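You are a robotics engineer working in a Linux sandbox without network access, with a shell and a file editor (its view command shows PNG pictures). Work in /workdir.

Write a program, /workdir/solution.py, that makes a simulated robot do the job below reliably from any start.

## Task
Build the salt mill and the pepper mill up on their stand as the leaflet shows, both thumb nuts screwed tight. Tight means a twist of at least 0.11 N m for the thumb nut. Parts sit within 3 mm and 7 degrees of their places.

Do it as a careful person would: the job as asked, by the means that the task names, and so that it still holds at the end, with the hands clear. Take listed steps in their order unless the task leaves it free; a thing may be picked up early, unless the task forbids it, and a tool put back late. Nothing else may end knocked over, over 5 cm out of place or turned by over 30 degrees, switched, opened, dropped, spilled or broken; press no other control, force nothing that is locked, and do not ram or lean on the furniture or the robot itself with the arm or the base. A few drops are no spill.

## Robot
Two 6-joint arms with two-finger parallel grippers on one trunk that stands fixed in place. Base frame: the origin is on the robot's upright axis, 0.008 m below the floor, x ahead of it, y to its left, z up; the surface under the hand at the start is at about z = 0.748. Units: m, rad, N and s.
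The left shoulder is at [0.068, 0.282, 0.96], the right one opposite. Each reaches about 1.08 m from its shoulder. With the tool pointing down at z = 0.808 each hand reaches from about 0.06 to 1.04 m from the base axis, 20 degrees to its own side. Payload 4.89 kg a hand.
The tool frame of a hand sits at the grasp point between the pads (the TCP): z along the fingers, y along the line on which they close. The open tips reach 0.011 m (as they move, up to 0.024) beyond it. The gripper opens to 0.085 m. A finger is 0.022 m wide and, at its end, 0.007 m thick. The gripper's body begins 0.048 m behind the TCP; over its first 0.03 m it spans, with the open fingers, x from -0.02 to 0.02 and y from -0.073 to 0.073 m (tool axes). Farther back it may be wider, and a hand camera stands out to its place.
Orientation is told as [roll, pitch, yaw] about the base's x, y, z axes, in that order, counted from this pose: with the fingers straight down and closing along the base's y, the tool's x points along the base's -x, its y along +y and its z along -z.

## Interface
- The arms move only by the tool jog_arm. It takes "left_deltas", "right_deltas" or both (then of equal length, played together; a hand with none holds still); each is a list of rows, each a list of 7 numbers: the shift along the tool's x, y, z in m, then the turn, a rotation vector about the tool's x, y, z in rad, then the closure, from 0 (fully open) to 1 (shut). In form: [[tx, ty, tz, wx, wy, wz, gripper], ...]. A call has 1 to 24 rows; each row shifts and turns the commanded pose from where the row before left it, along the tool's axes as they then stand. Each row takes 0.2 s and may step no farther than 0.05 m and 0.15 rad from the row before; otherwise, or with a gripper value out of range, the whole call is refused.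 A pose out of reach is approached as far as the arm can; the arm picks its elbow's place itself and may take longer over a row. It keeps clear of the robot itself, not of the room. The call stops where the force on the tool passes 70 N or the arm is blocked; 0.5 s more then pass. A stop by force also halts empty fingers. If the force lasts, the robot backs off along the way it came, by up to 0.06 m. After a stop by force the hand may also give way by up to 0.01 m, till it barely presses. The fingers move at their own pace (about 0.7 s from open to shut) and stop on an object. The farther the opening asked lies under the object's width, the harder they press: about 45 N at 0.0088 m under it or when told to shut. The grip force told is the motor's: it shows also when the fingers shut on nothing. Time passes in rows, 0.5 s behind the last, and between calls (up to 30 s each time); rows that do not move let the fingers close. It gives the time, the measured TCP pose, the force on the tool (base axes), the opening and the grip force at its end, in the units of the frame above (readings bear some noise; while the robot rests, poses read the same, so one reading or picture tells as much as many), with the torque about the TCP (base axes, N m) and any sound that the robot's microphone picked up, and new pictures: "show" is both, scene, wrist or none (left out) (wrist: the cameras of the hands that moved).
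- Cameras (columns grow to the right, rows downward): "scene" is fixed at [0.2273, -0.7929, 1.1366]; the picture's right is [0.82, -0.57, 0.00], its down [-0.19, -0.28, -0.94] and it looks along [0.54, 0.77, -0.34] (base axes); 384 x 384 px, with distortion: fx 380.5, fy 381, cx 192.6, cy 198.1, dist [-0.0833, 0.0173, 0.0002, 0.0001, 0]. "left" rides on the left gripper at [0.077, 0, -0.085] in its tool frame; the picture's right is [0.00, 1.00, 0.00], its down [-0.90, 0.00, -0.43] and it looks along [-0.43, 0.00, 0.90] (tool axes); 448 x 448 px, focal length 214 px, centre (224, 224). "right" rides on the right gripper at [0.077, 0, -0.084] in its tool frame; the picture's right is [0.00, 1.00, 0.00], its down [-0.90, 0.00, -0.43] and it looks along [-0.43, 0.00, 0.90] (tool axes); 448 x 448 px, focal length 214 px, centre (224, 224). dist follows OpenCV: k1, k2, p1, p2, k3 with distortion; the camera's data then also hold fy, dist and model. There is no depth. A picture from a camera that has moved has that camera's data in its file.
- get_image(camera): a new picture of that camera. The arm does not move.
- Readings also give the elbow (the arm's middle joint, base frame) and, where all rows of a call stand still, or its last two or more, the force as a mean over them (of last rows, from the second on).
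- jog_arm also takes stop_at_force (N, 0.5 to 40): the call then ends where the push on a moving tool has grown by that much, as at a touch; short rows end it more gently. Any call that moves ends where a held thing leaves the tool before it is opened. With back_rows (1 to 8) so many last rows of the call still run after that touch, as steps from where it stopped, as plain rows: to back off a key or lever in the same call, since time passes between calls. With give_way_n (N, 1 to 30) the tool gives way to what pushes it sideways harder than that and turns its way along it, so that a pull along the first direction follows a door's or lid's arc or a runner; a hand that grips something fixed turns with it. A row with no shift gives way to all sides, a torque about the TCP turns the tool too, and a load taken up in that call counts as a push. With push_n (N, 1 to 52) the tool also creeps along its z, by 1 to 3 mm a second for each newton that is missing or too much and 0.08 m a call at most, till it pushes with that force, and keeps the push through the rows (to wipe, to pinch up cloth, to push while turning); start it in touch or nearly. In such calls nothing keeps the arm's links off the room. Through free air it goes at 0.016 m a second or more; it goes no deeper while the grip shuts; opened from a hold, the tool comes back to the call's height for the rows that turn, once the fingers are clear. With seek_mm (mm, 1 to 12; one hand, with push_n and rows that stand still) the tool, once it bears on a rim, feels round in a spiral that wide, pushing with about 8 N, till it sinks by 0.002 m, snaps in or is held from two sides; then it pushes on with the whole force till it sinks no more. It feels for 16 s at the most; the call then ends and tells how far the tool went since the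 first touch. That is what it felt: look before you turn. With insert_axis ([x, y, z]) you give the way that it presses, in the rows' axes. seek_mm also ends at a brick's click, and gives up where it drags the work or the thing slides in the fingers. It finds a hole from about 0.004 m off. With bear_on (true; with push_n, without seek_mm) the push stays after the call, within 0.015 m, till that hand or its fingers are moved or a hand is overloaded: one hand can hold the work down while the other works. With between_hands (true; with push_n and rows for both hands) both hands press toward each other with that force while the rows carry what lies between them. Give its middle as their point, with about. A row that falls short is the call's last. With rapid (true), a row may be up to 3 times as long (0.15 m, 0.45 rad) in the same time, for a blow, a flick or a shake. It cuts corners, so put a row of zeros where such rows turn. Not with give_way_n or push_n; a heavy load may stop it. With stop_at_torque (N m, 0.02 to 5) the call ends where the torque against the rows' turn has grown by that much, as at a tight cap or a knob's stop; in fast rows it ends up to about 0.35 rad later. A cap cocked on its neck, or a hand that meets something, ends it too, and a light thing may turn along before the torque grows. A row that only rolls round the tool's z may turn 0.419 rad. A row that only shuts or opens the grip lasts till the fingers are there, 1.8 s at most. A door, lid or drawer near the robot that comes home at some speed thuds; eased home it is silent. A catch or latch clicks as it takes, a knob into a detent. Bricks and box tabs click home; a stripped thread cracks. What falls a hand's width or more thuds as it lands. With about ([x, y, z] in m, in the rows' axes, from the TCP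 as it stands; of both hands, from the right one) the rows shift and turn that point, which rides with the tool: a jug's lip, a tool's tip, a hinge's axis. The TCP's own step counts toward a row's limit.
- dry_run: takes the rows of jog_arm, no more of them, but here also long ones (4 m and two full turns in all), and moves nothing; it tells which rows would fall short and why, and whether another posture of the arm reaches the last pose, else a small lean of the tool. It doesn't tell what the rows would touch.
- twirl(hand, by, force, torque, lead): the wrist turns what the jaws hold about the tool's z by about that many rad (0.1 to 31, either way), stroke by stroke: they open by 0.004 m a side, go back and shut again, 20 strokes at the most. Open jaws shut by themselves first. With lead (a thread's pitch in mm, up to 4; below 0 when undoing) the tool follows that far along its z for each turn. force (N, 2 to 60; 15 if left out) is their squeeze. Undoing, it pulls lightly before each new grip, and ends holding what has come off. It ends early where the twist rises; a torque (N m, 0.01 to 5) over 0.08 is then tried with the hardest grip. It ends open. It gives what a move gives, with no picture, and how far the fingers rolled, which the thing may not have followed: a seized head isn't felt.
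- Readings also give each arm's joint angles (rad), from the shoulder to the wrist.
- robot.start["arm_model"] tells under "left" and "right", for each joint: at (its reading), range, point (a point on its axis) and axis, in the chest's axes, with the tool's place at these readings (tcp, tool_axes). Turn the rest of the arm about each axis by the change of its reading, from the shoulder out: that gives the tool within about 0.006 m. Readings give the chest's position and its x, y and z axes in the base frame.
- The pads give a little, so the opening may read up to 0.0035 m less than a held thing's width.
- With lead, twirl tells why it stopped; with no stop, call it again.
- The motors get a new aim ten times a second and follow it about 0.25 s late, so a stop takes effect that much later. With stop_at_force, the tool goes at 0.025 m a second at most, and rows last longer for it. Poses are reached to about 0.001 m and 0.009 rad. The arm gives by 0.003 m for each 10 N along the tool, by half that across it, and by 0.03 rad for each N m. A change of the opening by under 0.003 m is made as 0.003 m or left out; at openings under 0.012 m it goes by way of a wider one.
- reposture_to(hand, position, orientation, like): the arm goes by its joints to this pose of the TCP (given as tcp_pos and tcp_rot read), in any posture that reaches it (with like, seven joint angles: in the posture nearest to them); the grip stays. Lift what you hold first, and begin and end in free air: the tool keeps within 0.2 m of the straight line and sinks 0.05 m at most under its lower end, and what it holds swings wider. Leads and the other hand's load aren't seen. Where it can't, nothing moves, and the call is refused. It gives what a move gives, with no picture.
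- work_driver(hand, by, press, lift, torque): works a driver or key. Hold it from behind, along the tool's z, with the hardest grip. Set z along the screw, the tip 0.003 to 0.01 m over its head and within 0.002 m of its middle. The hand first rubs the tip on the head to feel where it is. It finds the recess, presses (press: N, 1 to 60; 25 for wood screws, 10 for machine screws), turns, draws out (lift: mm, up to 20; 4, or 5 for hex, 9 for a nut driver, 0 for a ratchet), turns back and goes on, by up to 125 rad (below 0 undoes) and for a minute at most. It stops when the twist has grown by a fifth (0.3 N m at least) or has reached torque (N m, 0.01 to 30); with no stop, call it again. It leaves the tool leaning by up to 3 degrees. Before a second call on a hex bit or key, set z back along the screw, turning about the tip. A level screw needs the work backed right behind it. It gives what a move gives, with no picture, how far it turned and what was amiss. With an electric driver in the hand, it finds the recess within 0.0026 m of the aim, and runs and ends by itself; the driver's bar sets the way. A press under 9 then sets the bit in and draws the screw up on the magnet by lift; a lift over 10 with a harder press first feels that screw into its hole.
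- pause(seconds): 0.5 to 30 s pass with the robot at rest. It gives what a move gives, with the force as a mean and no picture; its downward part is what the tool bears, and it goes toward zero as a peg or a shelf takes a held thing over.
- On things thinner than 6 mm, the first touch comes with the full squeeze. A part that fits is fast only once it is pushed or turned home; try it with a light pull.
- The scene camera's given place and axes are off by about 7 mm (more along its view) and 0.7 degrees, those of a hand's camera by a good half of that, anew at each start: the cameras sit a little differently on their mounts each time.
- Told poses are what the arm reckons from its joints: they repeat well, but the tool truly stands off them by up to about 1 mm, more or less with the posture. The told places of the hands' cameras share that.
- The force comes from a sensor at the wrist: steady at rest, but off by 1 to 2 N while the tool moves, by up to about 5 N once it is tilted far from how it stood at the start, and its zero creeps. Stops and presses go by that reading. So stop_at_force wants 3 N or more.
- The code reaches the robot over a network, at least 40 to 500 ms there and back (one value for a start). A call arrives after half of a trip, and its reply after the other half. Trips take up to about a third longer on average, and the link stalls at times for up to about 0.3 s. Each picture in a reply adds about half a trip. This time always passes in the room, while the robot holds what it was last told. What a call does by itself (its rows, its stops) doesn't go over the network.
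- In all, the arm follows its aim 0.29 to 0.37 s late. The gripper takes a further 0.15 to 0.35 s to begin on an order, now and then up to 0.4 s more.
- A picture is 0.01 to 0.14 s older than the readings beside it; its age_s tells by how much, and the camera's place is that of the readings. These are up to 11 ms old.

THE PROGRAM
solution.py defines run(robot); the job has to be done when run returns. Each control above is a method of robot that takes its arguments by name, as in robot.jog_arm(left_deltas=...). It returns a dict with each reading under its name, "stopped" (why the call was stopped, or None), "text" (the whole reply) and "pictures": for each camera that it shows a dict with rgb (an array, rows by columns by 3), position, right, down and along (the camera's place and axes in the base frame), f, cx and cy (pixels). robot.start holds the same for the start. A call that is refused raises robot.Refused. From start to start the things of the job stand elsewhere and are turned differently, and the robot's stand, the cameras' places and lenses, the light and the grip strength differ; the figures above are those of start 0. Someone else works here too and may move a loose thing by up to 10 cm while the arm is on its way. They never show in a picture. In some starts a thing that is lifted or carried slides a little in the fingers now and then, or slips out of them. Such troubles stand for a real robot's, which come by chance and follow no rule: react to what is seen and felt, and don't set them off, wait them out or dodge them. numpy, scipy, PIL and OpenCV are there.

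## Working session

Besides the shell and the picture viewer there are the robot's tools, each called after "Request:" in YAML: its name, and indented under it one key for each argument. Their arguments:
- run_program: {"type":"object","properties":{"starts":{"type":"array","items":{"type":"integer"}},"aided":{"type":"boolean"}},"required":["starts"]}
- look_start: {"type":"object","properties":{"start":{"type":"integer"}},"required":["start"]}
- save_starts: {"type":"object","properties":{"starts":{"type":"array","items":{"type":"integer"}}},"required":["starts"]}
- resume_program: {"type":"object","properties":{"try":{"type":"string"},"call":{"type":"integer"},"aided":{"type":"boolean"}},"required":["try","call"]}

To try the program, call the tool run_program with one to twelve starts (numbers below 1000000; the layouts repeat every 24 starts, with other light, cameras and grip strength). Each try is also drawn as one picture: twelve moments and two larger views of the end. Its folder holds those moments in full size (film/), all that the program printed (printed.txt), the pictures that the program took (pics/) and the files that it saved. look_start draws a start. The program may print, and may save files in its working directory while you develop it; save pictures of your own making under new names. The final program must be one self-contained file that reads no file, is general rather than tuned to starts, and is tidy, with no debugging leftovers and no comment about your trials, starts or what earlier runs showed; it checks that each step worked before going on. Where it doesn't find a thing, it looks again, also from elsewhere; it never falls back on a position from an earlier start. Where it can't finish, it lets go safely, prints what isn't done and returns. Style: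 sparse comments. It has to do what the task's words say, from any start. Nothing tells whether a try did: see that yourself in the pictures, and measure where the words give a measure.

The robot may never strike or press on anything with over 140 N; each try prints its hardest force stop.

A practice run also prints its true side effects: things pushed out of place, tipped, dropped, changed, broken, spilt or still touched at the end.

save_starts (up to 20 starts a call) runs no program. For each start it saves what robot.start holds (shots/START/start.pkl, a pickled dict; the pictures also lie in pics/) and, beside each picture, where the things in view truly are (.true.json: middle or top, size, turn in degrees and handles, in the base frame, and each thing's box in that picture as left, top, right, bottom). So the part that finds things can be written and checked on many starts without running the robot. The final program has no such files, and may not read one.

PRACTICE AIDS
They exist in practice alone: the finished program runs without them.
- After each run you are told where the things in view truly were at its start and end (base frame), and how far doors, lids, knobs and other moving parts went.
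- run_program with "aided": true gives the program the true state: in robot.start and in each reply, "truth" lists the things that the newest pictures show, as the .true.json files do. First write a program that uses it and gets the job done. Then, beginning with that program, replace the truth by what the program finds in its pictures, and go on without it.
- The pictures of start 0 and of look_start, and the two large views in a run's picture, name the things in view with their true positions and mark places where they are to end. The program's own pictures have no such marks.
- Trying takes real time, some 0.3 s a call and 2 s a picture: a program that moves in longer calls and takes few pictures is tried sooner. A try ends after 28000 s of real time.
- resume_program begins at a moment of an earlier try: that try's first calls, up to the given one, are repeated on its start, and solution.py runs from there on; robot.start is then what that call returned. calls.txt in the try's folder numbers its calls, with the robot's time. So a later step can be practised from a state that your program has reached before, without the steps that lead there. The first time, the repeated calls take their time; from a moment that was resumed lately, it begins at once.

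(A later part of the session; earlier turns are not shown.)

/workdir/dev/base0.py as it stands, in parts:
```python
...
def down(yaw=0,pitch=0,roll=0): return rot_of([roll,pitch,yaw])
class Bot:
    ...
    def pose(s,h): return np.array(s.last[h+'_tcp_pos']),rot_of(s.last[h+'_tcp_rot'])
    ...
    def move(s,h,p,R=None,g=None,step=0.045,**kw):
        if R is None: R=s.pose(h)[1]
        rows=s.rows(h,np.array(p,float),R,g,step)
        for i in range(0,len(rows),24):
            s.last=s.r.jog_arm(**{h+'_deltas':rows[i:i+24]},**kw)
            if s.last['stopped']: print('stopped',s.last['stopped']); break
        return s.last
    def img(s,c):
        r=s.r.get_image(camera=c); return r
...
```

View /workdir/m2.png

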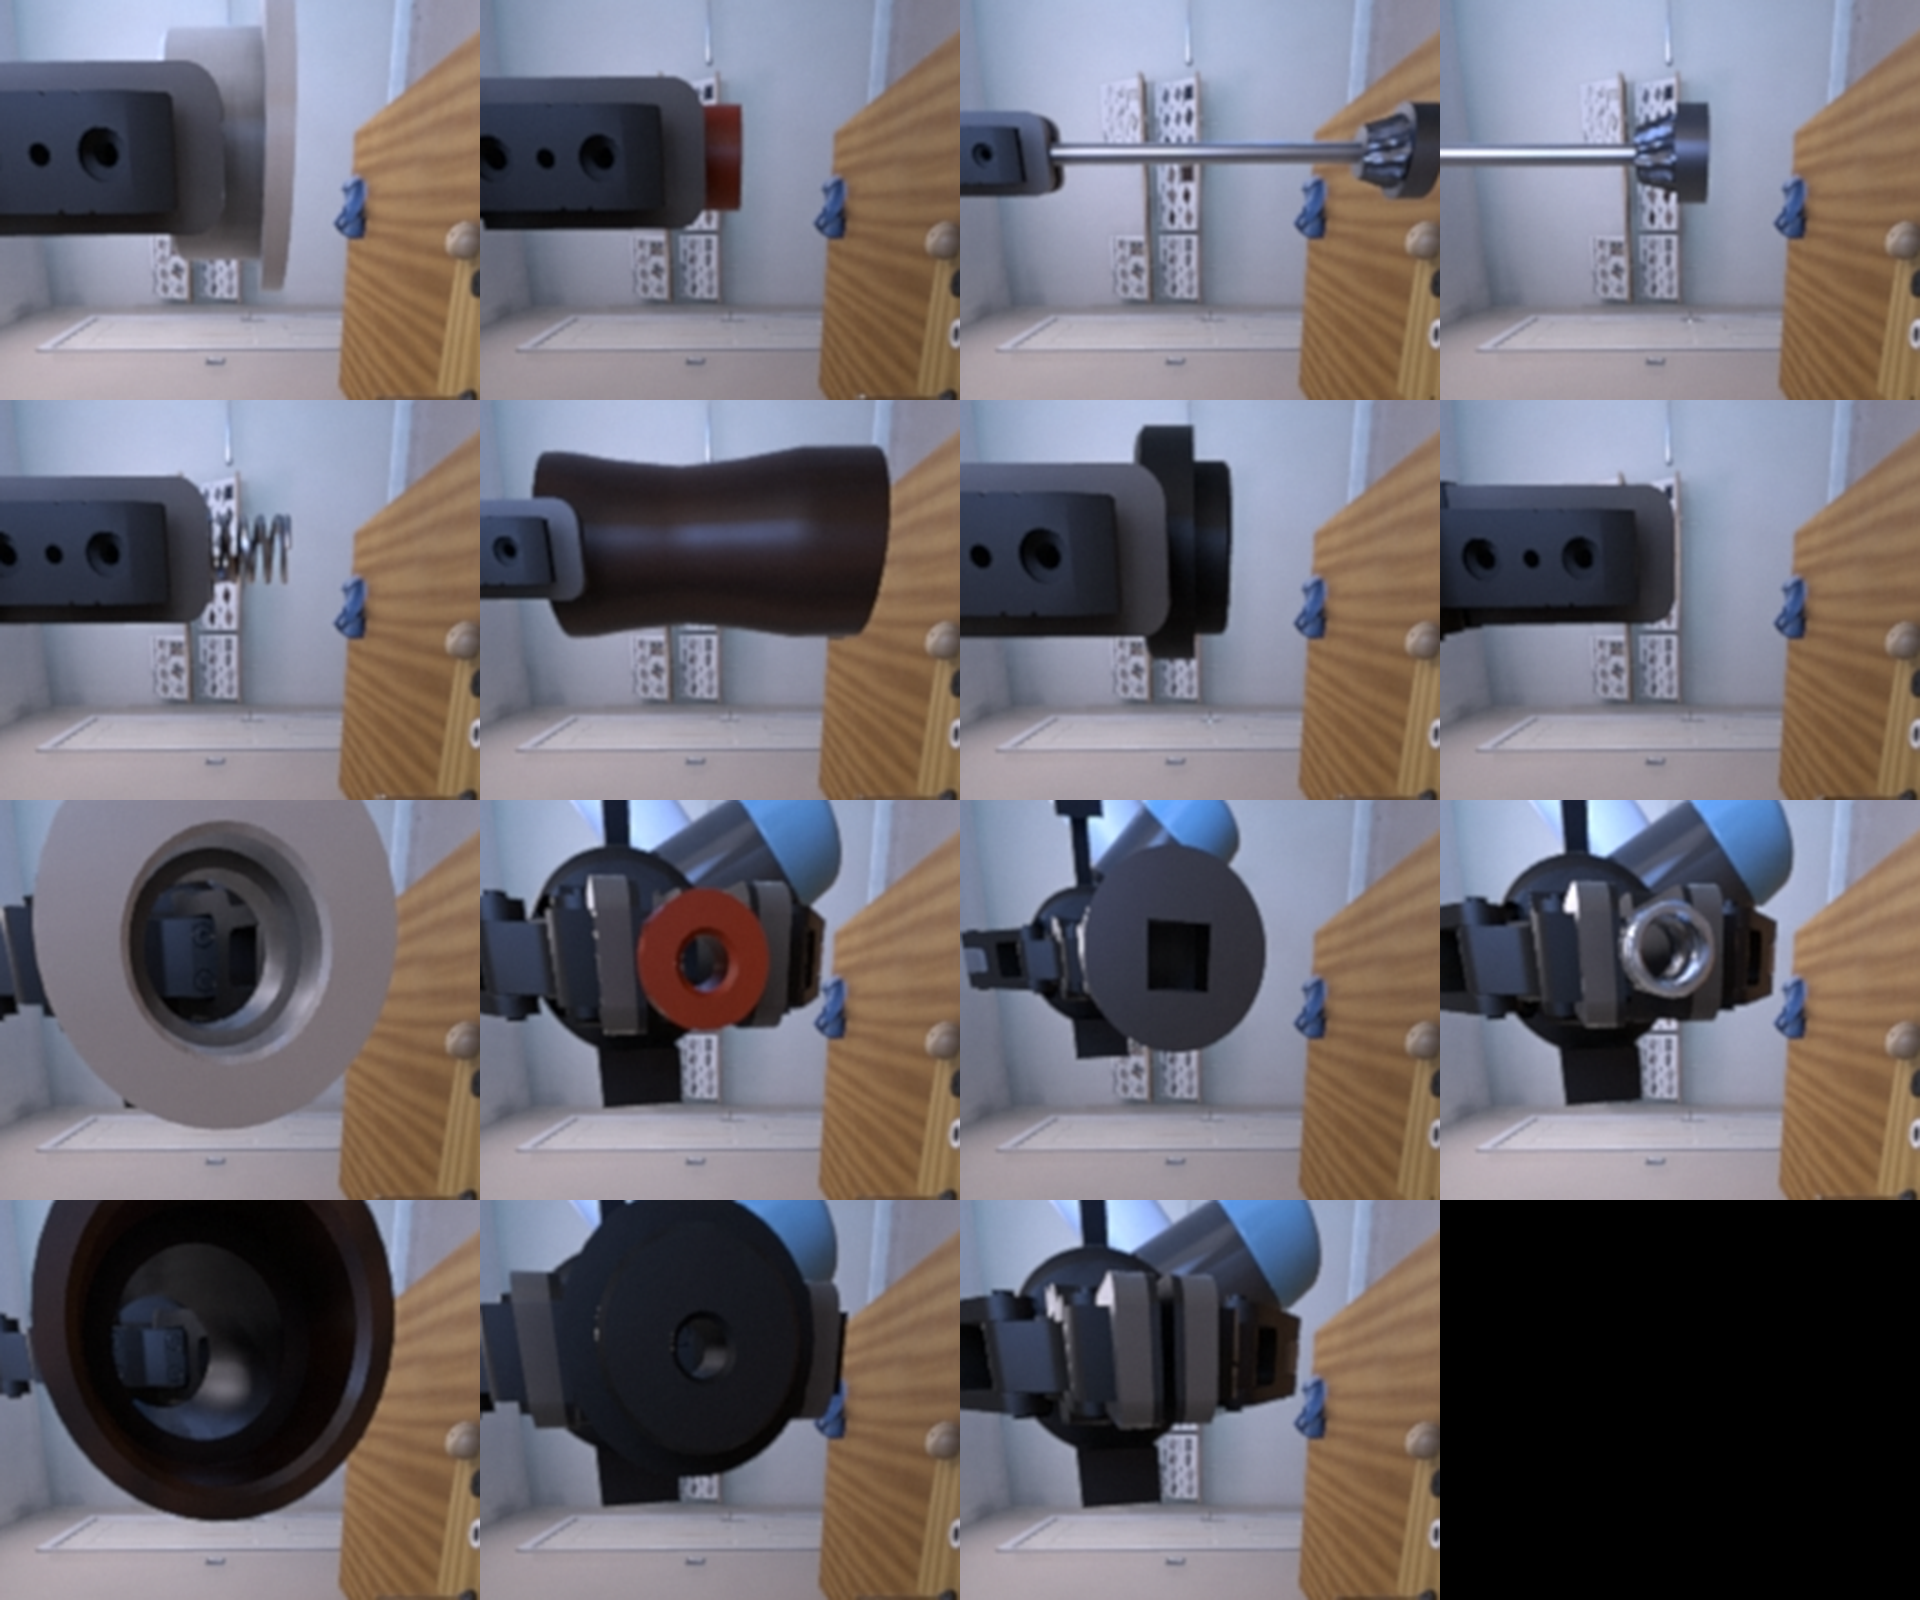

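View /workdir/m.png

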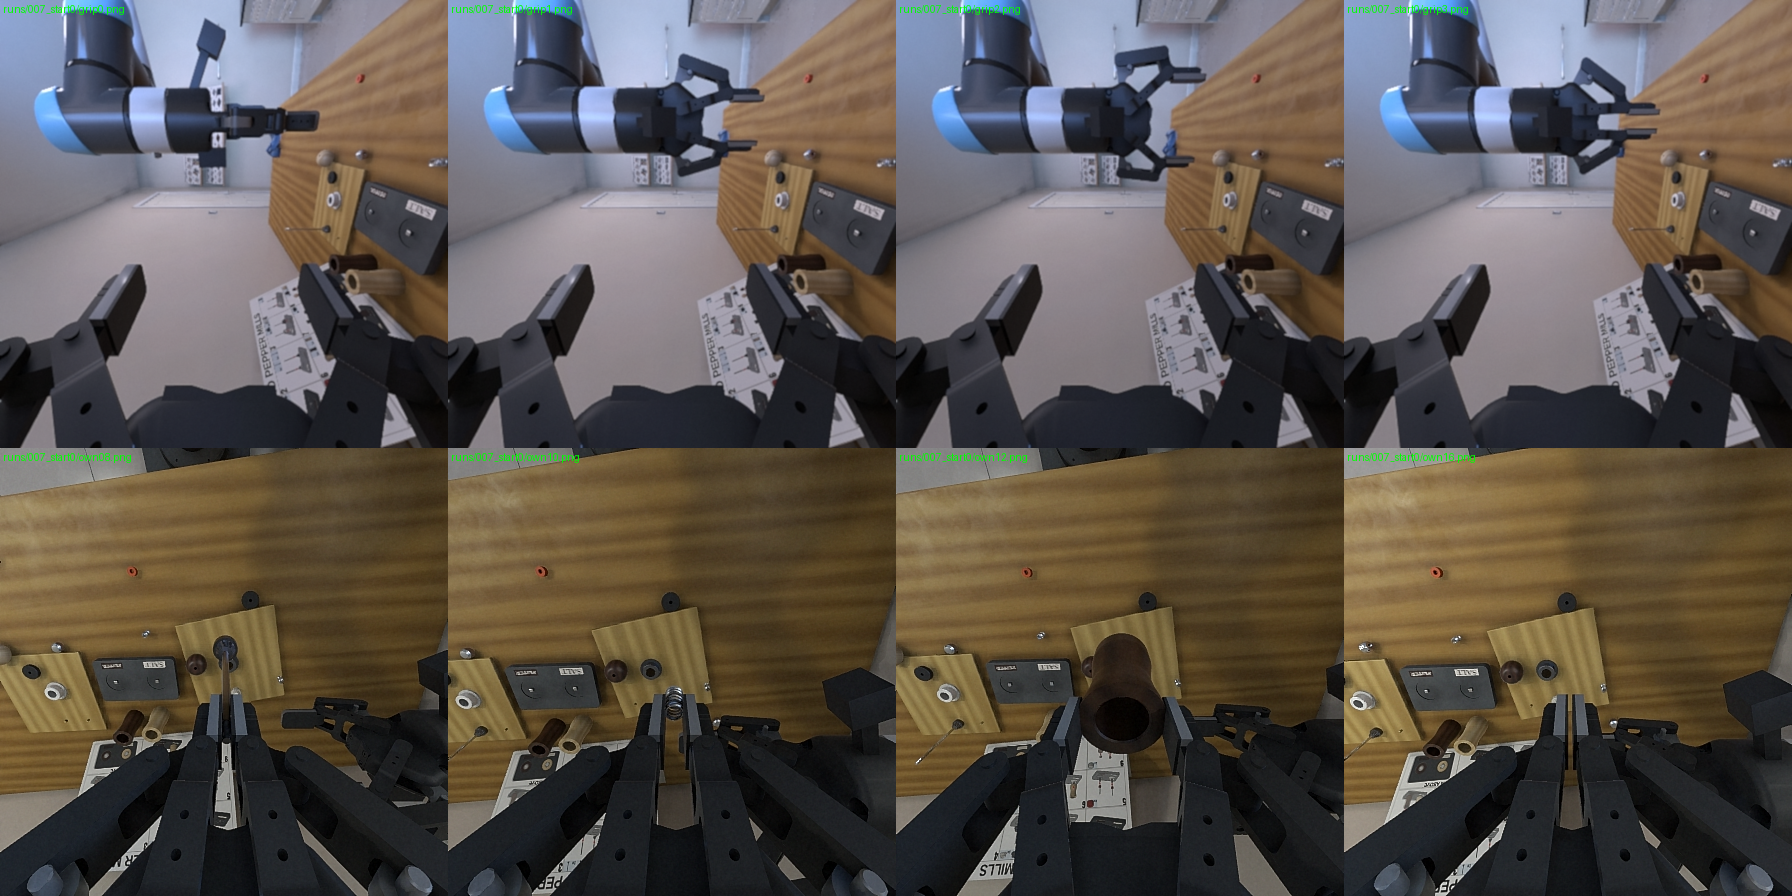

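```bash
cd /workdir; cat > rect.py <<'E'
import numpy as np, cv2, pickle
def proj(c,P):
    d=P-np.array(c['position']); z=d@np.array(c['along'])
    return np.stack([c['cx']-.5+c['f']*(d@np.array(c['right']))/z,c['cy']-.5+c['f']*(d@np.array(c['down']))/z],-1)
def rect(c,o,u,v,ur,vr,ppm,grid=10,gain=1.0):
    U,V=np.meshgrid(np.arange(ur[0],ur[1],1/ppm),np.arange(vr[1],vr[0],-1/ppm))
    P=np.array(o)+(U[...,None]*np.array(u)+V[...,None]*np.array(v))/1000
    m=proj(c,P).astype(np.float32)
    im=cv2.remap(np.ascontiguousarray(c['rgb'][:,:,::-1]),m[...,0],m[...,1],cv2.INTER_CUBIC)
    im=(255*(im/255.)**(1/gain)).astype(np.uint8)
    ov=im.copy()
    for a in range(int(np.ceil(ur[0]/grid))*grid,int(ur[1]),grid):
        x=int((a-ur[0])*ppm); cv2.line(ov,(x,0),(x,im.shape[0]),(0,255,0)); cv2.putText(im,str(a),(x,10),0,0.35,(0,255,255));cv2.putText(ov,str(a),(x,10),0,0.35,(0,255,255))
    for a in range(int(np.ceil(vr[0]/grid))*grid,int(vr[1]),grid):
        y=int((vr[1]-a)*ppm); cv2.line(ov,(0,y),(im.shape[1],y),(0,255,0)); cv2.putText(im,str(a),(0,y),0,0.35,(0,255,255));cv2.putText(ov,str(a),(0,y),0,0.35,(0,255,255))
    return cv2.addWeighted(im,0.75,ov,0.25,0)
E
python3 - <<'E'
from rect import *
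def tipz(w): return 0.0105+np.sqrt(0.0571**2-(w/2-0.0049)**2)-0.043
P='runs/007_start0/'
L=lambda n: pickle.load(open(P+n+'.pkl','rb'))
c=L('grip0'); cam=np.array(c['position'])
o=cam+[0,-0.3,-0.09]
a=rect(c,o,[-1,0,0],[0,0,1],(-80,140),(-40,320),2.2,20,1.5)
b=rect(L('grip2'),o,[-1,0,0],[0,0,1],(-90,90),(-40,320),2.2,20,1.5)
d=rect(L('grip3'),o,[-1,0,0],[0,0,1],(-90,90),(-40,320),2.2,20,1.5)
e=rect(L('side12'),cam+[0,-0.16,-0.0445],[-1,0,0],[0,0,1],(-36,36),(-10,100),7.2,10,1.5)
h=min(x.shape[0] for x in (a,b,d,e))
top=np.hstack([x[:h] for x in (a,b,d,e)])
r=[rect(L('side02'),cam+[0,-0.1,-0.01],[-1,0,0],[0,0,1],(-32,32),(-8,32),10,5,1.2),rect(L('side13'),cam+[0,-0.1,-0.0075],[-1,0,0],[0,0,1],(-26,26),(-8,32),10,5,1.8),rect(L('side08b'),cam+[0,-0.06,-0.01],[-1,0,0],[0,0,1],(-20,20),(-8,32),10,5,1.5),rect(L('side10'),cam+[0,-0.1,-0.011],[-1,0,0],[0,0,1],(-11,11),(-8,32),10,5,1.5)]
bot=np.hstack(r); W=max(top.shape[1],bot.shape[1])
pad=lambda x: np.pad(x,((0,0),(0,W-x.shape[1]),(0,0)))
cv2.imwrite('m.png',np.vstack([pad(top),pad(bot)]))
E
```

```text
(no output)
```

View /workdir/m.png

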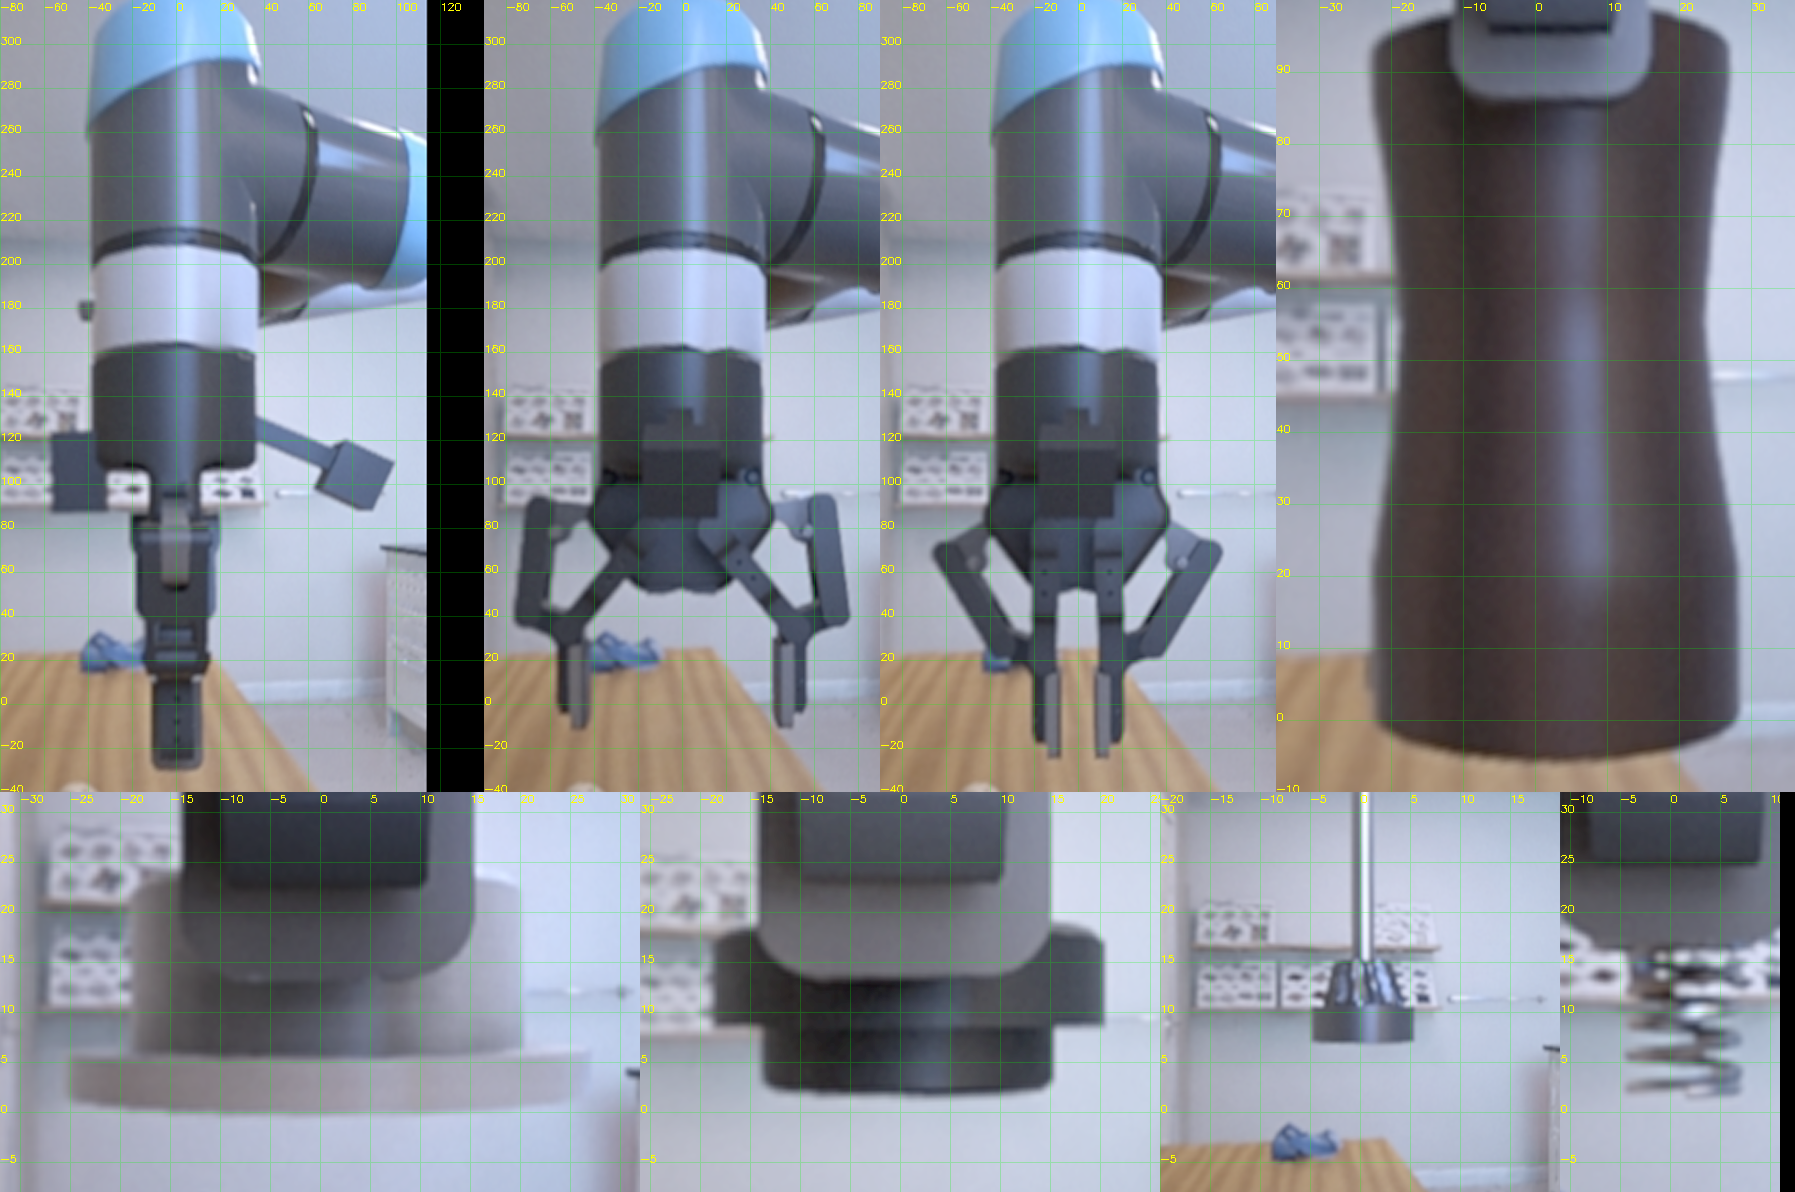

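```bash
cd /workdir; cat > dev/e1.py <<'E'
def run(robot):
    np.set_printoptions(suppress=True,precision=2,linewidth=150)
    b=Bot(robot); h='right'
    p0,Ra=b.pose(h)
    P=np.array([0.7,-0.1,0.95]);R=down(0.6)
    b.move(h,P,R)
    log=[]
    cmd=P.copy()
    def step(d,tag):
        nonlocal cmd
        cmd=cmd+d
        b.last=robot.jog_arm(right_deltas=[[*(R.T@d),0,0,0,0]])
        p,Ra=b.pose(h); log.append((tag,(cmd-P)*1000,(p-P)*1000,Rot.from_matrix(Ra@R.T).as_rotvec()*1000))
    for i in range(24): step(np.array([0.00025,0,0]),'x')
    for i in range(12): step(np.array([-0.00025,0,0]),'-x')
    for i in range(12): step(np.array([0,0,0.00025]),'z')
    rng=np.random.default_rng(0)
    for i in range(16): step(P+rng.uniform(-.01,.01,3)-cmd,'rnd')
    for i in range(5):
        step(P+rng.uniform(-.01,.01,3)-cmd,'rnd'); step(P-cmd,'home')
    for i in range(8): step(np.array([0,0,-0.004]),'down')
    pickle.dump(log,open('log.pkl','wb'))
    for yaw in (0,1,-1):
        b.move(h,P,down(yaw,-0.3),show='wrist'); c=b.last['pictures'][h]; p,Ra=b.pose(h); print(Ra.T@(c['position']-p)*1000,Ra.T@c['along']*1000,Ra.T@c['right']*1000)
        c=b.img(h)['pictures'][h]; print(Ra.T@(c['position']-p)*1000,Ra.T@c['along']*1000,Ra.T@c['right']*1000)
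E
cat dev/base0.py dev/e1.py > solution.py
```

```text
(no output)
```

Request:
run_program:
  starts: [14]
  aided: true

```text
start 14: the program ran to its end; ended at 97 s after 89 calls; force stops 0; side effects: none; picture: runs/008_start14/film.png
truly, at the start (base frame, m): slate mill stand middle [0.653, -0.004, 0.756], turned 73.0 degrees; white burr shaft middle [0.79, 0.232, 0.822], turned -96.0 degrees; white burr ring middle [0.656, -0.237, 0.765], turned 83.0 degrees; coil spring middle [0.618, 0.151, 0.766], turned -162.0 degrees; red bush middle [0.772, -0.024, 0.749], turned -8.0 degrees; pale mill body middle [0.895, 0.299, 0.786], turned 101.0 degrees; black shaft guide middle [0.709, 0.392, 0.751], turned -172.0 degrees; pale mill head middle [0.641, -0.416, 0.767], turned 37.0 degrees; grey burr shaft middle [0.75, -0.276, 0.822], turned -90.0 degrees; grey burr ring middle [0.708, 0.238, 0.765], turned -96.0 degrees; coil spring middle [0.846, -0.361, 0.754], turned 74.0 degrees; red bush middle [0.79, -0.085, 0.749], turned 26.0 degrees; dark mill body middle [0.729, -0.376, 0.797], turned -126.0 degrees; black shaft guide middle [0.547, -0.222, 0.757], turned -178.0 degrees; dark mill head middle [0.817, 0.077, 0.76], turned 7.0 degrees; thumb nut middle [0.835, 0.145, 0.752], turned -144.0 degrees
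truly, at the end (base frame, m): slate mill stand middle [0.653, -0.004, 0.756], turned 73.0 degrees; white burr shaft middle [0.79, 0.232, 0.822], turned -96.0 degrees; white burr ring middle [0.656, -0.237, 0.765], turned 83.0 degrees; coil spring middle [0.618, 0.151, 0.766], turned -162.0 degrees; red bush middle [0.772, -0.024, 0.749], turned -8.0 degrees; pale mill body middle [0.895, 0.299, 0.786], turned 101.0 degrees; black shaft guide middle [0.709, 0.392, 0.751], turned -172.0 degrees; pale mill head middle [0.641, -0.416, 0.767], turned 37.0 degrees; grey burr shaft middle [0.75, -0.276, 0.822], turned -90.0 degrees; grey burr ring middle [0.708, 0.238, 0.765], turned -96.0 degrees; coil spring middle [0.846, -0.361, 0.754], turned 74.0 degrees; red bush middle [0.79, -0.085, 0.749], turned 26.0 degrees; dark mill body middle [0.729, -0.376, 0.797], turned -126.0 degrees; black shaft guide middle [0.547, -0.222, 0.757], turned -178.0 degrees; dark mill head middle [0.817, 0.077, 0.76], turned 7.0 degrees; thumb nut middle [0.609, -0.292, 0.764], turned 101.0 degrees
[ 78.57  -0.17 -84.39] [-430.35   -0.61  902.7 ] [  -1.12 1000.      0.13]
[ 78.63  -0.17 -84.2 ] [-429.98   -0.2   902.9 ] [   0.48 1000.01    0.57]
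[ 79.    -0.34 -84.21] [-430.67   -1.16  902.45] [  -1.66 1000.01    0.51]
[ 78.95  -0.29 -84.08] [-430.68   -1.74  902.45] [  -3.05 1000.01    0.41]
[ 78.53  -0.67 -84.28] [-429.75   -0.36  902.95] [  -0.56 1000.04    0.05]
[ 78.43  -0.64 -84.14] [-429.22    0.27  903.21] [  -0.09 1000.05   -0.4 ]
```

```bash
cd /workdir; python3 - <<'E'
import pickle,glob,numpy as np
np.set_printoptions(suppress=True,precision=1,linewidth=150)
L=pickle.load(open(sorted(glob.glob('runs/*/log.pkl'))[-1],'rb'))
for t,c,p,r in L: print(t,c,p,p-c if t in('rnd','down') else '')
E
```

```text
x [0.2 0.  0. ] [-0.1  0.4  0.1] 
x [0.5 0.  0. ] [-0.1  0.4  0.1] 
x [0.7 0.  0. ] [-0.1  0.4  0.1] 
x [1. 0. 0.] [1.1 0.  0.2] 
x [1.2 0.  0. ] [1.1 0.  0.2] 
x [1.5 0.  0. ] [1.1 0.1 0.2] 
x [1.7 0.  0. ] [1.2 1.  0.2] 
x [2. 0. 0.] [1.3 0.9 0.2] 
x [2.2 0.  0. ] [2.2 0.4 0.2] 
x [2.5 0.  0. ] [2.2 0.4 0.2] 
x [2.7 0.  0. ] [2.2 0.4 0.2] 
x [3. 0. 0.] [2.2 0.4 0.2] 
x [3.2 0.  0. ] [2.2 0.4 0.2] 
x [3.5 0.  0. ] [2.2 0.4 0.2] 
x [3.7 0.  0. ] [3.7 0.9 0.3] 
x [4. 0. 0.] [3.6 0.9 0.4] 
x [4.2 0.  0. ] [3.6 0.9 0.3] 
x [4.5 0.  0. ] [3.6 0.9 0.3] 
x [4.7 0.  0. ] [3.6 0.9 0.3] 
x [5. 0. 0.] [4.7 0.4 0.1] 
x [5.2 0.  0. ] [4.6 0.4 0.2] 
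x [5.5 0.  0. ] [4.6 0.4 0.1] 
x [5.7 0.  0. ] [5.  1.5 0.2] 
x [6. 0. 0.] [5.  1.4 0.3] 
-x [5.7 0.  0. ] [5.  1.4 0.2] 
-x [5.5 0.  0. ] [5.  1.4 0.3] 
-x [5.2 0.  0. ] [5.  1.4 0.2] 
-x [5. 0. 0.] [4.6 0.3 0.3] 
-x [4.7 0.  0. ] [4.6 0.4 0.2] 
-x [4.5 0.  0. ] [3.8 1.  0.3] 
-x [4.2 0.  0. ] [3.8 0.9 0.2] 
-x [4. 0. 0.] [3.8 0.9 0.3] 
-x [3.7 0.  0. ] [3.8 0.9 0.3] 
-x [3.5 0.  0. ] [3.8 0.9 0.3] 
-x [3.2 0.  0. ] [2.5 0.4 0.2] 
-x [3. 0. 0.] [2.5 0.4 0.2] 
z [3.  0.  0.2] [2.5 0.4 0.2] 
z [3.  0.  0.5] [2.5 0.4 0.2] 
z [3.  0.  0.7] [2.5 0.4 0.2] 
z [3. 0. 1.] [2.2 0.3 1.2] 
z [3.  0.  1.2] [2.2 0.4 1.2] 
z [3.  0.  1.5] [2.2 0.4 1.2] 
z [3.  0.  1.7] [2.2 0.4 1.2] 
z [3. 0. 2.] [2.2 0.4 1.2] 
z [3.  0.  2.2] [2.2 0.3 1.2] 
z [3.  0.  2.5] [2.1 0.3 2.3] 
z [3.  0.  2.7] [2.1 0.3 2.3] 
z [3. 0. 3.] [2.1 0.3 2.3] 
rnd [ 2.7 -4.6 -9.2] [ 2.8 -3.7 -9.6] [ 0.1  0.9 -0.4]
rnd [-9.7  6.3  8.3] [-10.    7.    7.6] [-0.3  0.7 -0.7]
rnd [2.1 4.6 0.9] [1.9 4.6 0.4] [-0.2  0.  -0.5]
rnd [ 8.7  6.3 -9.9] [  8.7   6.9 -10.6] [-0.   0.6 -0.7]
rnd [ 7.1 -9.3  4.6] [ 6.7 -8.4  3.6] [-0.4  0.9 -1. ]
rnd [-6.5  7.3  0.8] [-6.7  7.9  0.2] [-0.2  0.6 -0.6]
rnd [-4.  -1.5 -9.4] [ -4.6  -0.6 -10. ] [-0.6  0.9 -0.6]
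rnd [-7.5  3.4  2.9] [-7.5  4.2  2.5] [ 0.   0.8 -0.4]
rnd [ 2.3 -2.3  9.9] [ 1.8 -1.8  9.2] [-0.5  0.5 -0.7]
rnd [9.6 3.7 3. ] [8.6 4.4 2.2] [-1.   0.7 -0.8]
rnd [ 3.8 -2.2 -7.3] [ 3.4 -1.6 -7.9] [-0.4  0.6 -0.6]
rnd [ 4.4  0.5 -3.8] [ 3.8  1.6 -4.4] [-0.6  1.1 -0.6]
rnd [-0.3  7.8  8.7] [-0.8  8.5  8.5] [-0.5  0.7 -0.2]
rnd [-2.8  1.4 -3.6] [-3.   2.3 -4.2] [-0.2  0.9 -0.6]
rnd [ 1.9 -3.2 -2.2] [ 2.  -2.4 -2.6] [ 0.1  0.8 -0.4]
rnd [ 7.8 -5.5  2.5] [ 6.7 -4.4  1.5] [-1.1  1.1 -1. ]
rnd [-8.3  6.7  5.7] [-8.8  7.7  5.4] [-0.5  1.  -0.3]
home [0. 0. 0.] [-0.3  0.9 -0.4] 
rnd [-5.2  7.5 -8.8] [-6.   8.5 -9.1] [-0.8  1.  -0.3]
home [0. 0. 0.] [-0.5  0.6 -0.5] 
rnd [-3.3 -7.  -1. ] [-3.9 -6.2 -1.9] [-0.6  0.8 -0.9]
home [0. 0. 0.] [-0.6  0.4 -0.7] 
rnd [ 5.9 -5.4 -9. ] [ 4.9 -4.5 -9.7] [-1.   0.9 -0.7]
home [0. 0. 0.] [-0.8  0.5 -0.2] 
rnd [-1.9 -6.  -8.2] [-2.6 -5.5 -8.7] [-0.7  0.5 -0.5]
home [0. 0. 0.] [-0.9  0.6 -0.5] 
down [ 0.  0. -4.] [-0.7  0.7 -4.7] [-0.7  0.7 -0.7]
down [ 0.  0. -8.] [-0.7  0.7 -8.6] [-0.7  0.7 -0.6]
down [  0.   0. -12.] [ -0.6   0.8 -12.9] [-0.6  0.8 -0.9]
down [  0.   0. -16.] [ -0.6   0.6 -16.4] [-0.6  0.6 -0.4]
down [  0.   0. -20.] [ -0.7   0.5 -20.8] [-0.7  0.5 -0.8]
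down [  0.   0. -24.] [ -0.7   0.7 -24.1] [-0.7  0.7 -0.1]
down [  0.   0. -28.] [ -0.7   0.8 -28.1] [-0.7  0.8 -0.1]
down [  0.   0. -32.] [ -0.6   0.8 -32.3] [-0.6  0.8 -0.3]
```

```bash
cd /workdir; mkdir -p src data; cat > src/a_geom.py <<'E'
import cv2
import numpy as np
from scipy import ndimage
from scipy.spatial.transform import Rotation

MM = 1e-3
UP = np.array([0., 0., 1.])
HANDS = ('left', 'right')
TOOL_DOWN = np.diag([-1., 1., -1.])


class Trouble(Exception):
    """A step that did not work out."""


# ---------------------------------------------------------------- geometry

def norm(v):
    return np.linalg.norm(v, axis=-1)


def unit(v):
    v = np.asarray(v, float)
    return v / np.maximum(norm(v), 1e-12)[..., None]


def dot(a, b):
    return (a * b).sum(-1)


def turn(vector):
    return Rotation.from_rotvec(vector).as_matrix()


def turn_vector(matrix):
    return Rotation.from_matrix(matrix).as_rotvec()


def swing(a, b):
    """The shortest rotation from direction a to direction b."""
    axis = np.cross(a, b)
    if norm(axis) < 1e-9:
        return np.eye(3) if a @ b > 0 else turn(across(a)[0] * np.pi)
    return turn(unit(axis) * np.arctan2(norm(axis), a @ b))


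def across(axis):
    u = unit(np.cross(UP if abs(axis[2]) < .995 else [0., 1., 0.], axis))
    return u, np.cross(axis, u)


def heading(angle):
    return np.stack([np.cos(angle), np.sin(angle), np.zeros_like(angle)], -1)


def wrap(angle, period=2 * np.pi):
    return (angle + period / 2) % period - period / 2


def level(v):
    return v * [1., 1., 0.]


def aimed(yaw, lean=0.):
    """Tool axes with the fingers leaning towards the heading yaw."""
    return turn(UP * yaw) @ turn([0., -lean, 0.]) @ TOOL_DOWN


E
cat > dev/mini.py <<'E'
import pickle
def posture(side,p,R):
    S=np.array([0.06,0.42*side,0.96]); z=R[:,2]; W=p-0.242*z; r=W-S
    th=np.arctan2(r[1],r[0])+side*np.arcsin(0.134/norm(r[:2])); v=heading(th+np.pi/2); d=unit(np.cross(z,v))
    return norm(W-0.1*d+side*0.134*v-S)
class Bot:
    def __init__(s,robot):
        s.r=robot; s.last=robot.start; s.g={'left':0.,'right':0.}
    def pose(s,h): return np.array(s.last[h+'_tcp_pos']),Rotation.from_euler('xyz',s.last[h+'_tcp_rot']).as_matrix()@TOOL_DOWN
    def move(s,goals,**kw):
        n=1
        for h,(p,R) in goals.items():
            p0,Ra=s.pose(h); n=int(max(n,np.ceil(norm(p-p0)/0.045),np.ceil(norm(turn_vector(Ra.T@R))/0.14)))
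        rows={}
        for h,(p,R) in goals.items():
            p0,Ra=s.pose(h); w=turn_vector(Ra.T@R)
            rows[h+'_deltas']=[[*map(float,(Ra@turn(w*i/n)).T@(p-p0)/n),*map(float,w/n),s.g[h]] for i in range(n)]+[[0]*6+[s.g[h]]]
        s.last=s.r.jog_arm(**rows,**kw)
        if s.last['stopped']: print('stopped',s.last['stopped'])
        return s.last
E
cat > dev/collect1.py <<'E'
def run(robot):
    b=Bot(robot); out=dict(survey=[],calib=[],truth={},start=robot.start)
    def keep(key,r):
        for t in r['truth']: out['truth'][(t['name'],tuple(t['centre']))]=t
        for h,c in r['pictures'].items():
            if h!='scene': out[key].append(dict(c,hand=h,tcp=b.pose(h),width=r[h+'_width']))
    for t in robot.start['truth']: out['truth'][(t['name'],tuple(t['centre']))]=t
    st=[t for t in robot.start['truth'] if 'stand' in t['name']][0]
    c=np.array(st['centre']); z0=st['foot_top_z'][0]
    for i,x in enumerate((-0.17,-0.03,0.11)):
        for y in (0.09,0.25,0.41)[::1 if i%2 else -1]:
            keep('survey',b.move({'left':(np.array([c[0]+x,c[1]+y,1.02]),aimed(0)),'right':(np.array([c[0]+x,c[1]+y-0.5,1.02]),aimed(0))},show='wrist'))
    for h,o in (('left','right'),('right','left')):
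        b.move({o:(np.array([0.5,0.55 if o=='left' else -0.55,1.03]),aimed(0))})
        for d,yaw,lean in [((0,0,.2),0,0),((0,0,.2),1.6,0),((0,0,.2),0,-.3),((0,0,.2),-1.6,0),((0,0,.2),-.5,.5),((0.0,0,.13),0,0)]:
            p=np.array([c[0],c[1],z0])+d
            if d[2]<.15: b.move({h:(p+[0,0,.07],aimed(0))})
            keep('calib',b.move({h:(p,aimed(yaw,lean))},show='wrist',**(dict(stop_at_force=8) if d[2]<.15 else {})))
        b.move({h:(p+[0,0,.12],aimed(0))})
    pickle.dump(out,open('data.pkl','wb'))
E
cat src/a_geom.py dev/mini.py dev/collect1.py > solution.py
```

```text
(no output)
```

Request:
run_program:
  starts: [0,3]
  aided: true

```text
start 0: the program ran to its end; ended at 77 s after 27 calls; force stops 0; side effects: none; picture: runs/009_start0/film.png
truly, at the start (base frame, m): slate mill stand middle [0.753, -0.1, 0.762], turned -88.0 degrees; white burr shaft middle [0.789, 0.154, 0.831], turned -78.0 degrees; white burr ring middle [0.785, -0.321, 0.77], turned 92.0 degrees; coil spring middle [0.749, 0.266, 0.771], turned 138.0 degrees; red bush middle [0.499, -0.071, 0.753], turned 81.0 degrees; pale mill body middle [0.87, -0.059, 0.792], turned -5.0 degrees; black shaft guide middle [0.556, 0.181, 0.755], turned -23.0 degrees; pale mill head middle [0.678, -0.426, 0.775], turned -158.0 degrees; grey burr shaft middle [0.886, -0.329, 0.831], turned -87.0 degrees; grey burr ring middle [0.705, 0.134, 0.77], turned -78.0 degrees; coil spring middle [0.633, -0.061, 0.759], turned 87.0 degrees; red bush middle [0.476, -0.355, 0.753], turned -67.0 degrees; dark mill body middle [0.882, -0.134, 0.792], turned 178.0 degrees; black shaft guide middle [0.726, -0.359, 0.768], turned 116.0 degrees; dark mill head middle [0.705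, 0.055, 0.778], turned -133.0 degrees; thumb nut middle [0.864, 0.303, 0.757], turned -147.0 degrees
truly, at the end (base frame, m): slate mill stand middle [0.753, -0.1, 0.762], turned -88.0 degrees; white burr shaft middle [0.789, 0.154, 0.831], turned -78.0 degrees; white burr ring middle [0.785, -0.321, 0.77], turned 92.0 degrees; coil spring middle [0.749, 0.266, 0.771], turned 138.0 degrees; red bush middle [0.499, -0.071, 0.753], turned 81.0 degrees; pale mill body middle [0.87, -0.059, 0.792], turned -5.0 degrees; black shaft guide middle [0.556, 0.181, 0.755], turned -23.0 degrees; pale mill head middle [0.678, -0.426, 0.775], turned -158.0 degrees; grey burr shaft middle [0.886, -0.329, 0.831], turned -87.0 degrees; grey burr ring middle [0.705, 0.134, 0.77], turned -78.0 degrees; coil spring middle [0.633, -0.061, 0.759], turned 87.0 degrees; red bush middle [0.476, -0.355, 0.753], turned -67.0 degrees; dark mill body middle [0.882, -0.134, 0.792], turned 178.0 degrees; black shaft guide middle [0.726, -0.359, 0.768], turned 116.0 degrees; dark mill head middle [0.705, 0.055, 0.778], turned -133.0 degrees; thumb nut middle [0.864, 0.303, 0.757], turned -147.0 degrees

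start 3: the program ran to its end; ended at 82 s after 27 calls; force stops 0; side effects: none; picture: runs/009_start3/film.png
truly, at the start (base frame, m): slate mill stand middle [0.759, -0.02, 0.753], turned -82.0 degrees; white burr shaft middle [0.776, 0.27, 0.822], turned -79.0 degrees; white burr ring middle [0.764, -0.244, 0.761], turned 69.0 degrees; coil spring middle [0.606, 0.22, 0.762], turned -125.0 degrees; red bush middle [0.848, 0.105, 0.745], turned -162.0 degrees; pale mill body middle [0.897, 0.311, 0.764], turned 108.0 degrees; black shaft guide middle [0.688, 0.407, 0.747], turned -117.0 degrees; pale mill head middle [0.688, -0.367, 0.763], turned 86.0 degrees; grey burr shaft middle [0.886, -0.233, 0.822], turned -76.0 degrees; grey burr ring middle [0.674, 0.276, 0.761], turned -4.0 degrees; coil spring middle [0.91, -0.101, 0.75], turned 53.0 degrees; red bush middle [0.877, 0.038, 0.745], turned 155.0 degrees; dark mill body middle [0.97, -0.286, 0.784], turned -87.0 degrees; black shaft guide middle [0.887, -0.378, 0.753], turned 97.0 degrees; dark mill head middle [0.617, 0.007, 0.757], turned 171.0 degrees; thumb nut middle [0.551, 0.26, 0.75], turned -80.0 degrees
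truly, at the end (base frame, m): slate mill stand middle [0.759, -0.02, 0.753], turned -82.0 degrees; white burr shaft middle [0.776, 0.27, 0.822], turned -79.0 degrees; white burr ring middle [0.764, -0.244, 0.761], turned 69.0 degrees; coil spring middle [0.606, 0.22, 0.762], turned -125.0 degrees; red bush middle [0.848, 0.105, 0.745], turned -162.0 degrees; pale mill body middle [0.897, 0.311, 0.764], turned 108.0 degrees; black shaft guide middle [0.688, 0.407, 0.747], turned -117.0 degrees; pale mill head middle [0.688, -0.367, 0.763], turned 86.0 degrees; grey burr shaft middle [0.886, -0.233, 0.822], turned -76.0 degrees; grey burr ring middle [0.674, 0.276, 0.761], turned -4.0 degrees; coil spring middle [0.91, -0.101, 0.75], turned 53.0 degrees; red bush middle [0.877, 0.038, 0.745], turned 155.0 degrees; dark mill body middle [0.97, -0.286, 0.784], turned -87.0 degrees; black shaft guide middle [0.887, -0.378, 0.753], turned 97.0 degrees; dark mill head middle [0.617, 0.007, 0.757], turned 171.0 degrees; thumb nut middle [0.551, 0.26, 0.75], turned -80.0 degrees
```

```bash
cd /workdir; df -h . | tail -1; ls runs
```

```text
/dev/vda        252G  1.6G   80G   2% /
002_start1
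004_start0
005_start0
006_start0
007_start0
008_start14
009_start0
009_start3
```

```bash
cd /workdir; python3 - <<'E'
import pickle,numpy as np,cv2
d=pickle.load(open('runs/009_start3/data.pkl','rb'))
print(len(d['truth']))
ims=[c['rgb'][:330,:,::-1] for c in d['survey'][4:12]+d['calib'][4:12]]
cv2.imwrite('m.png',np.vstack([np.hstack(ims[i:i+4]) for i in range(0,16,4)]))
E
```

```text
16
```

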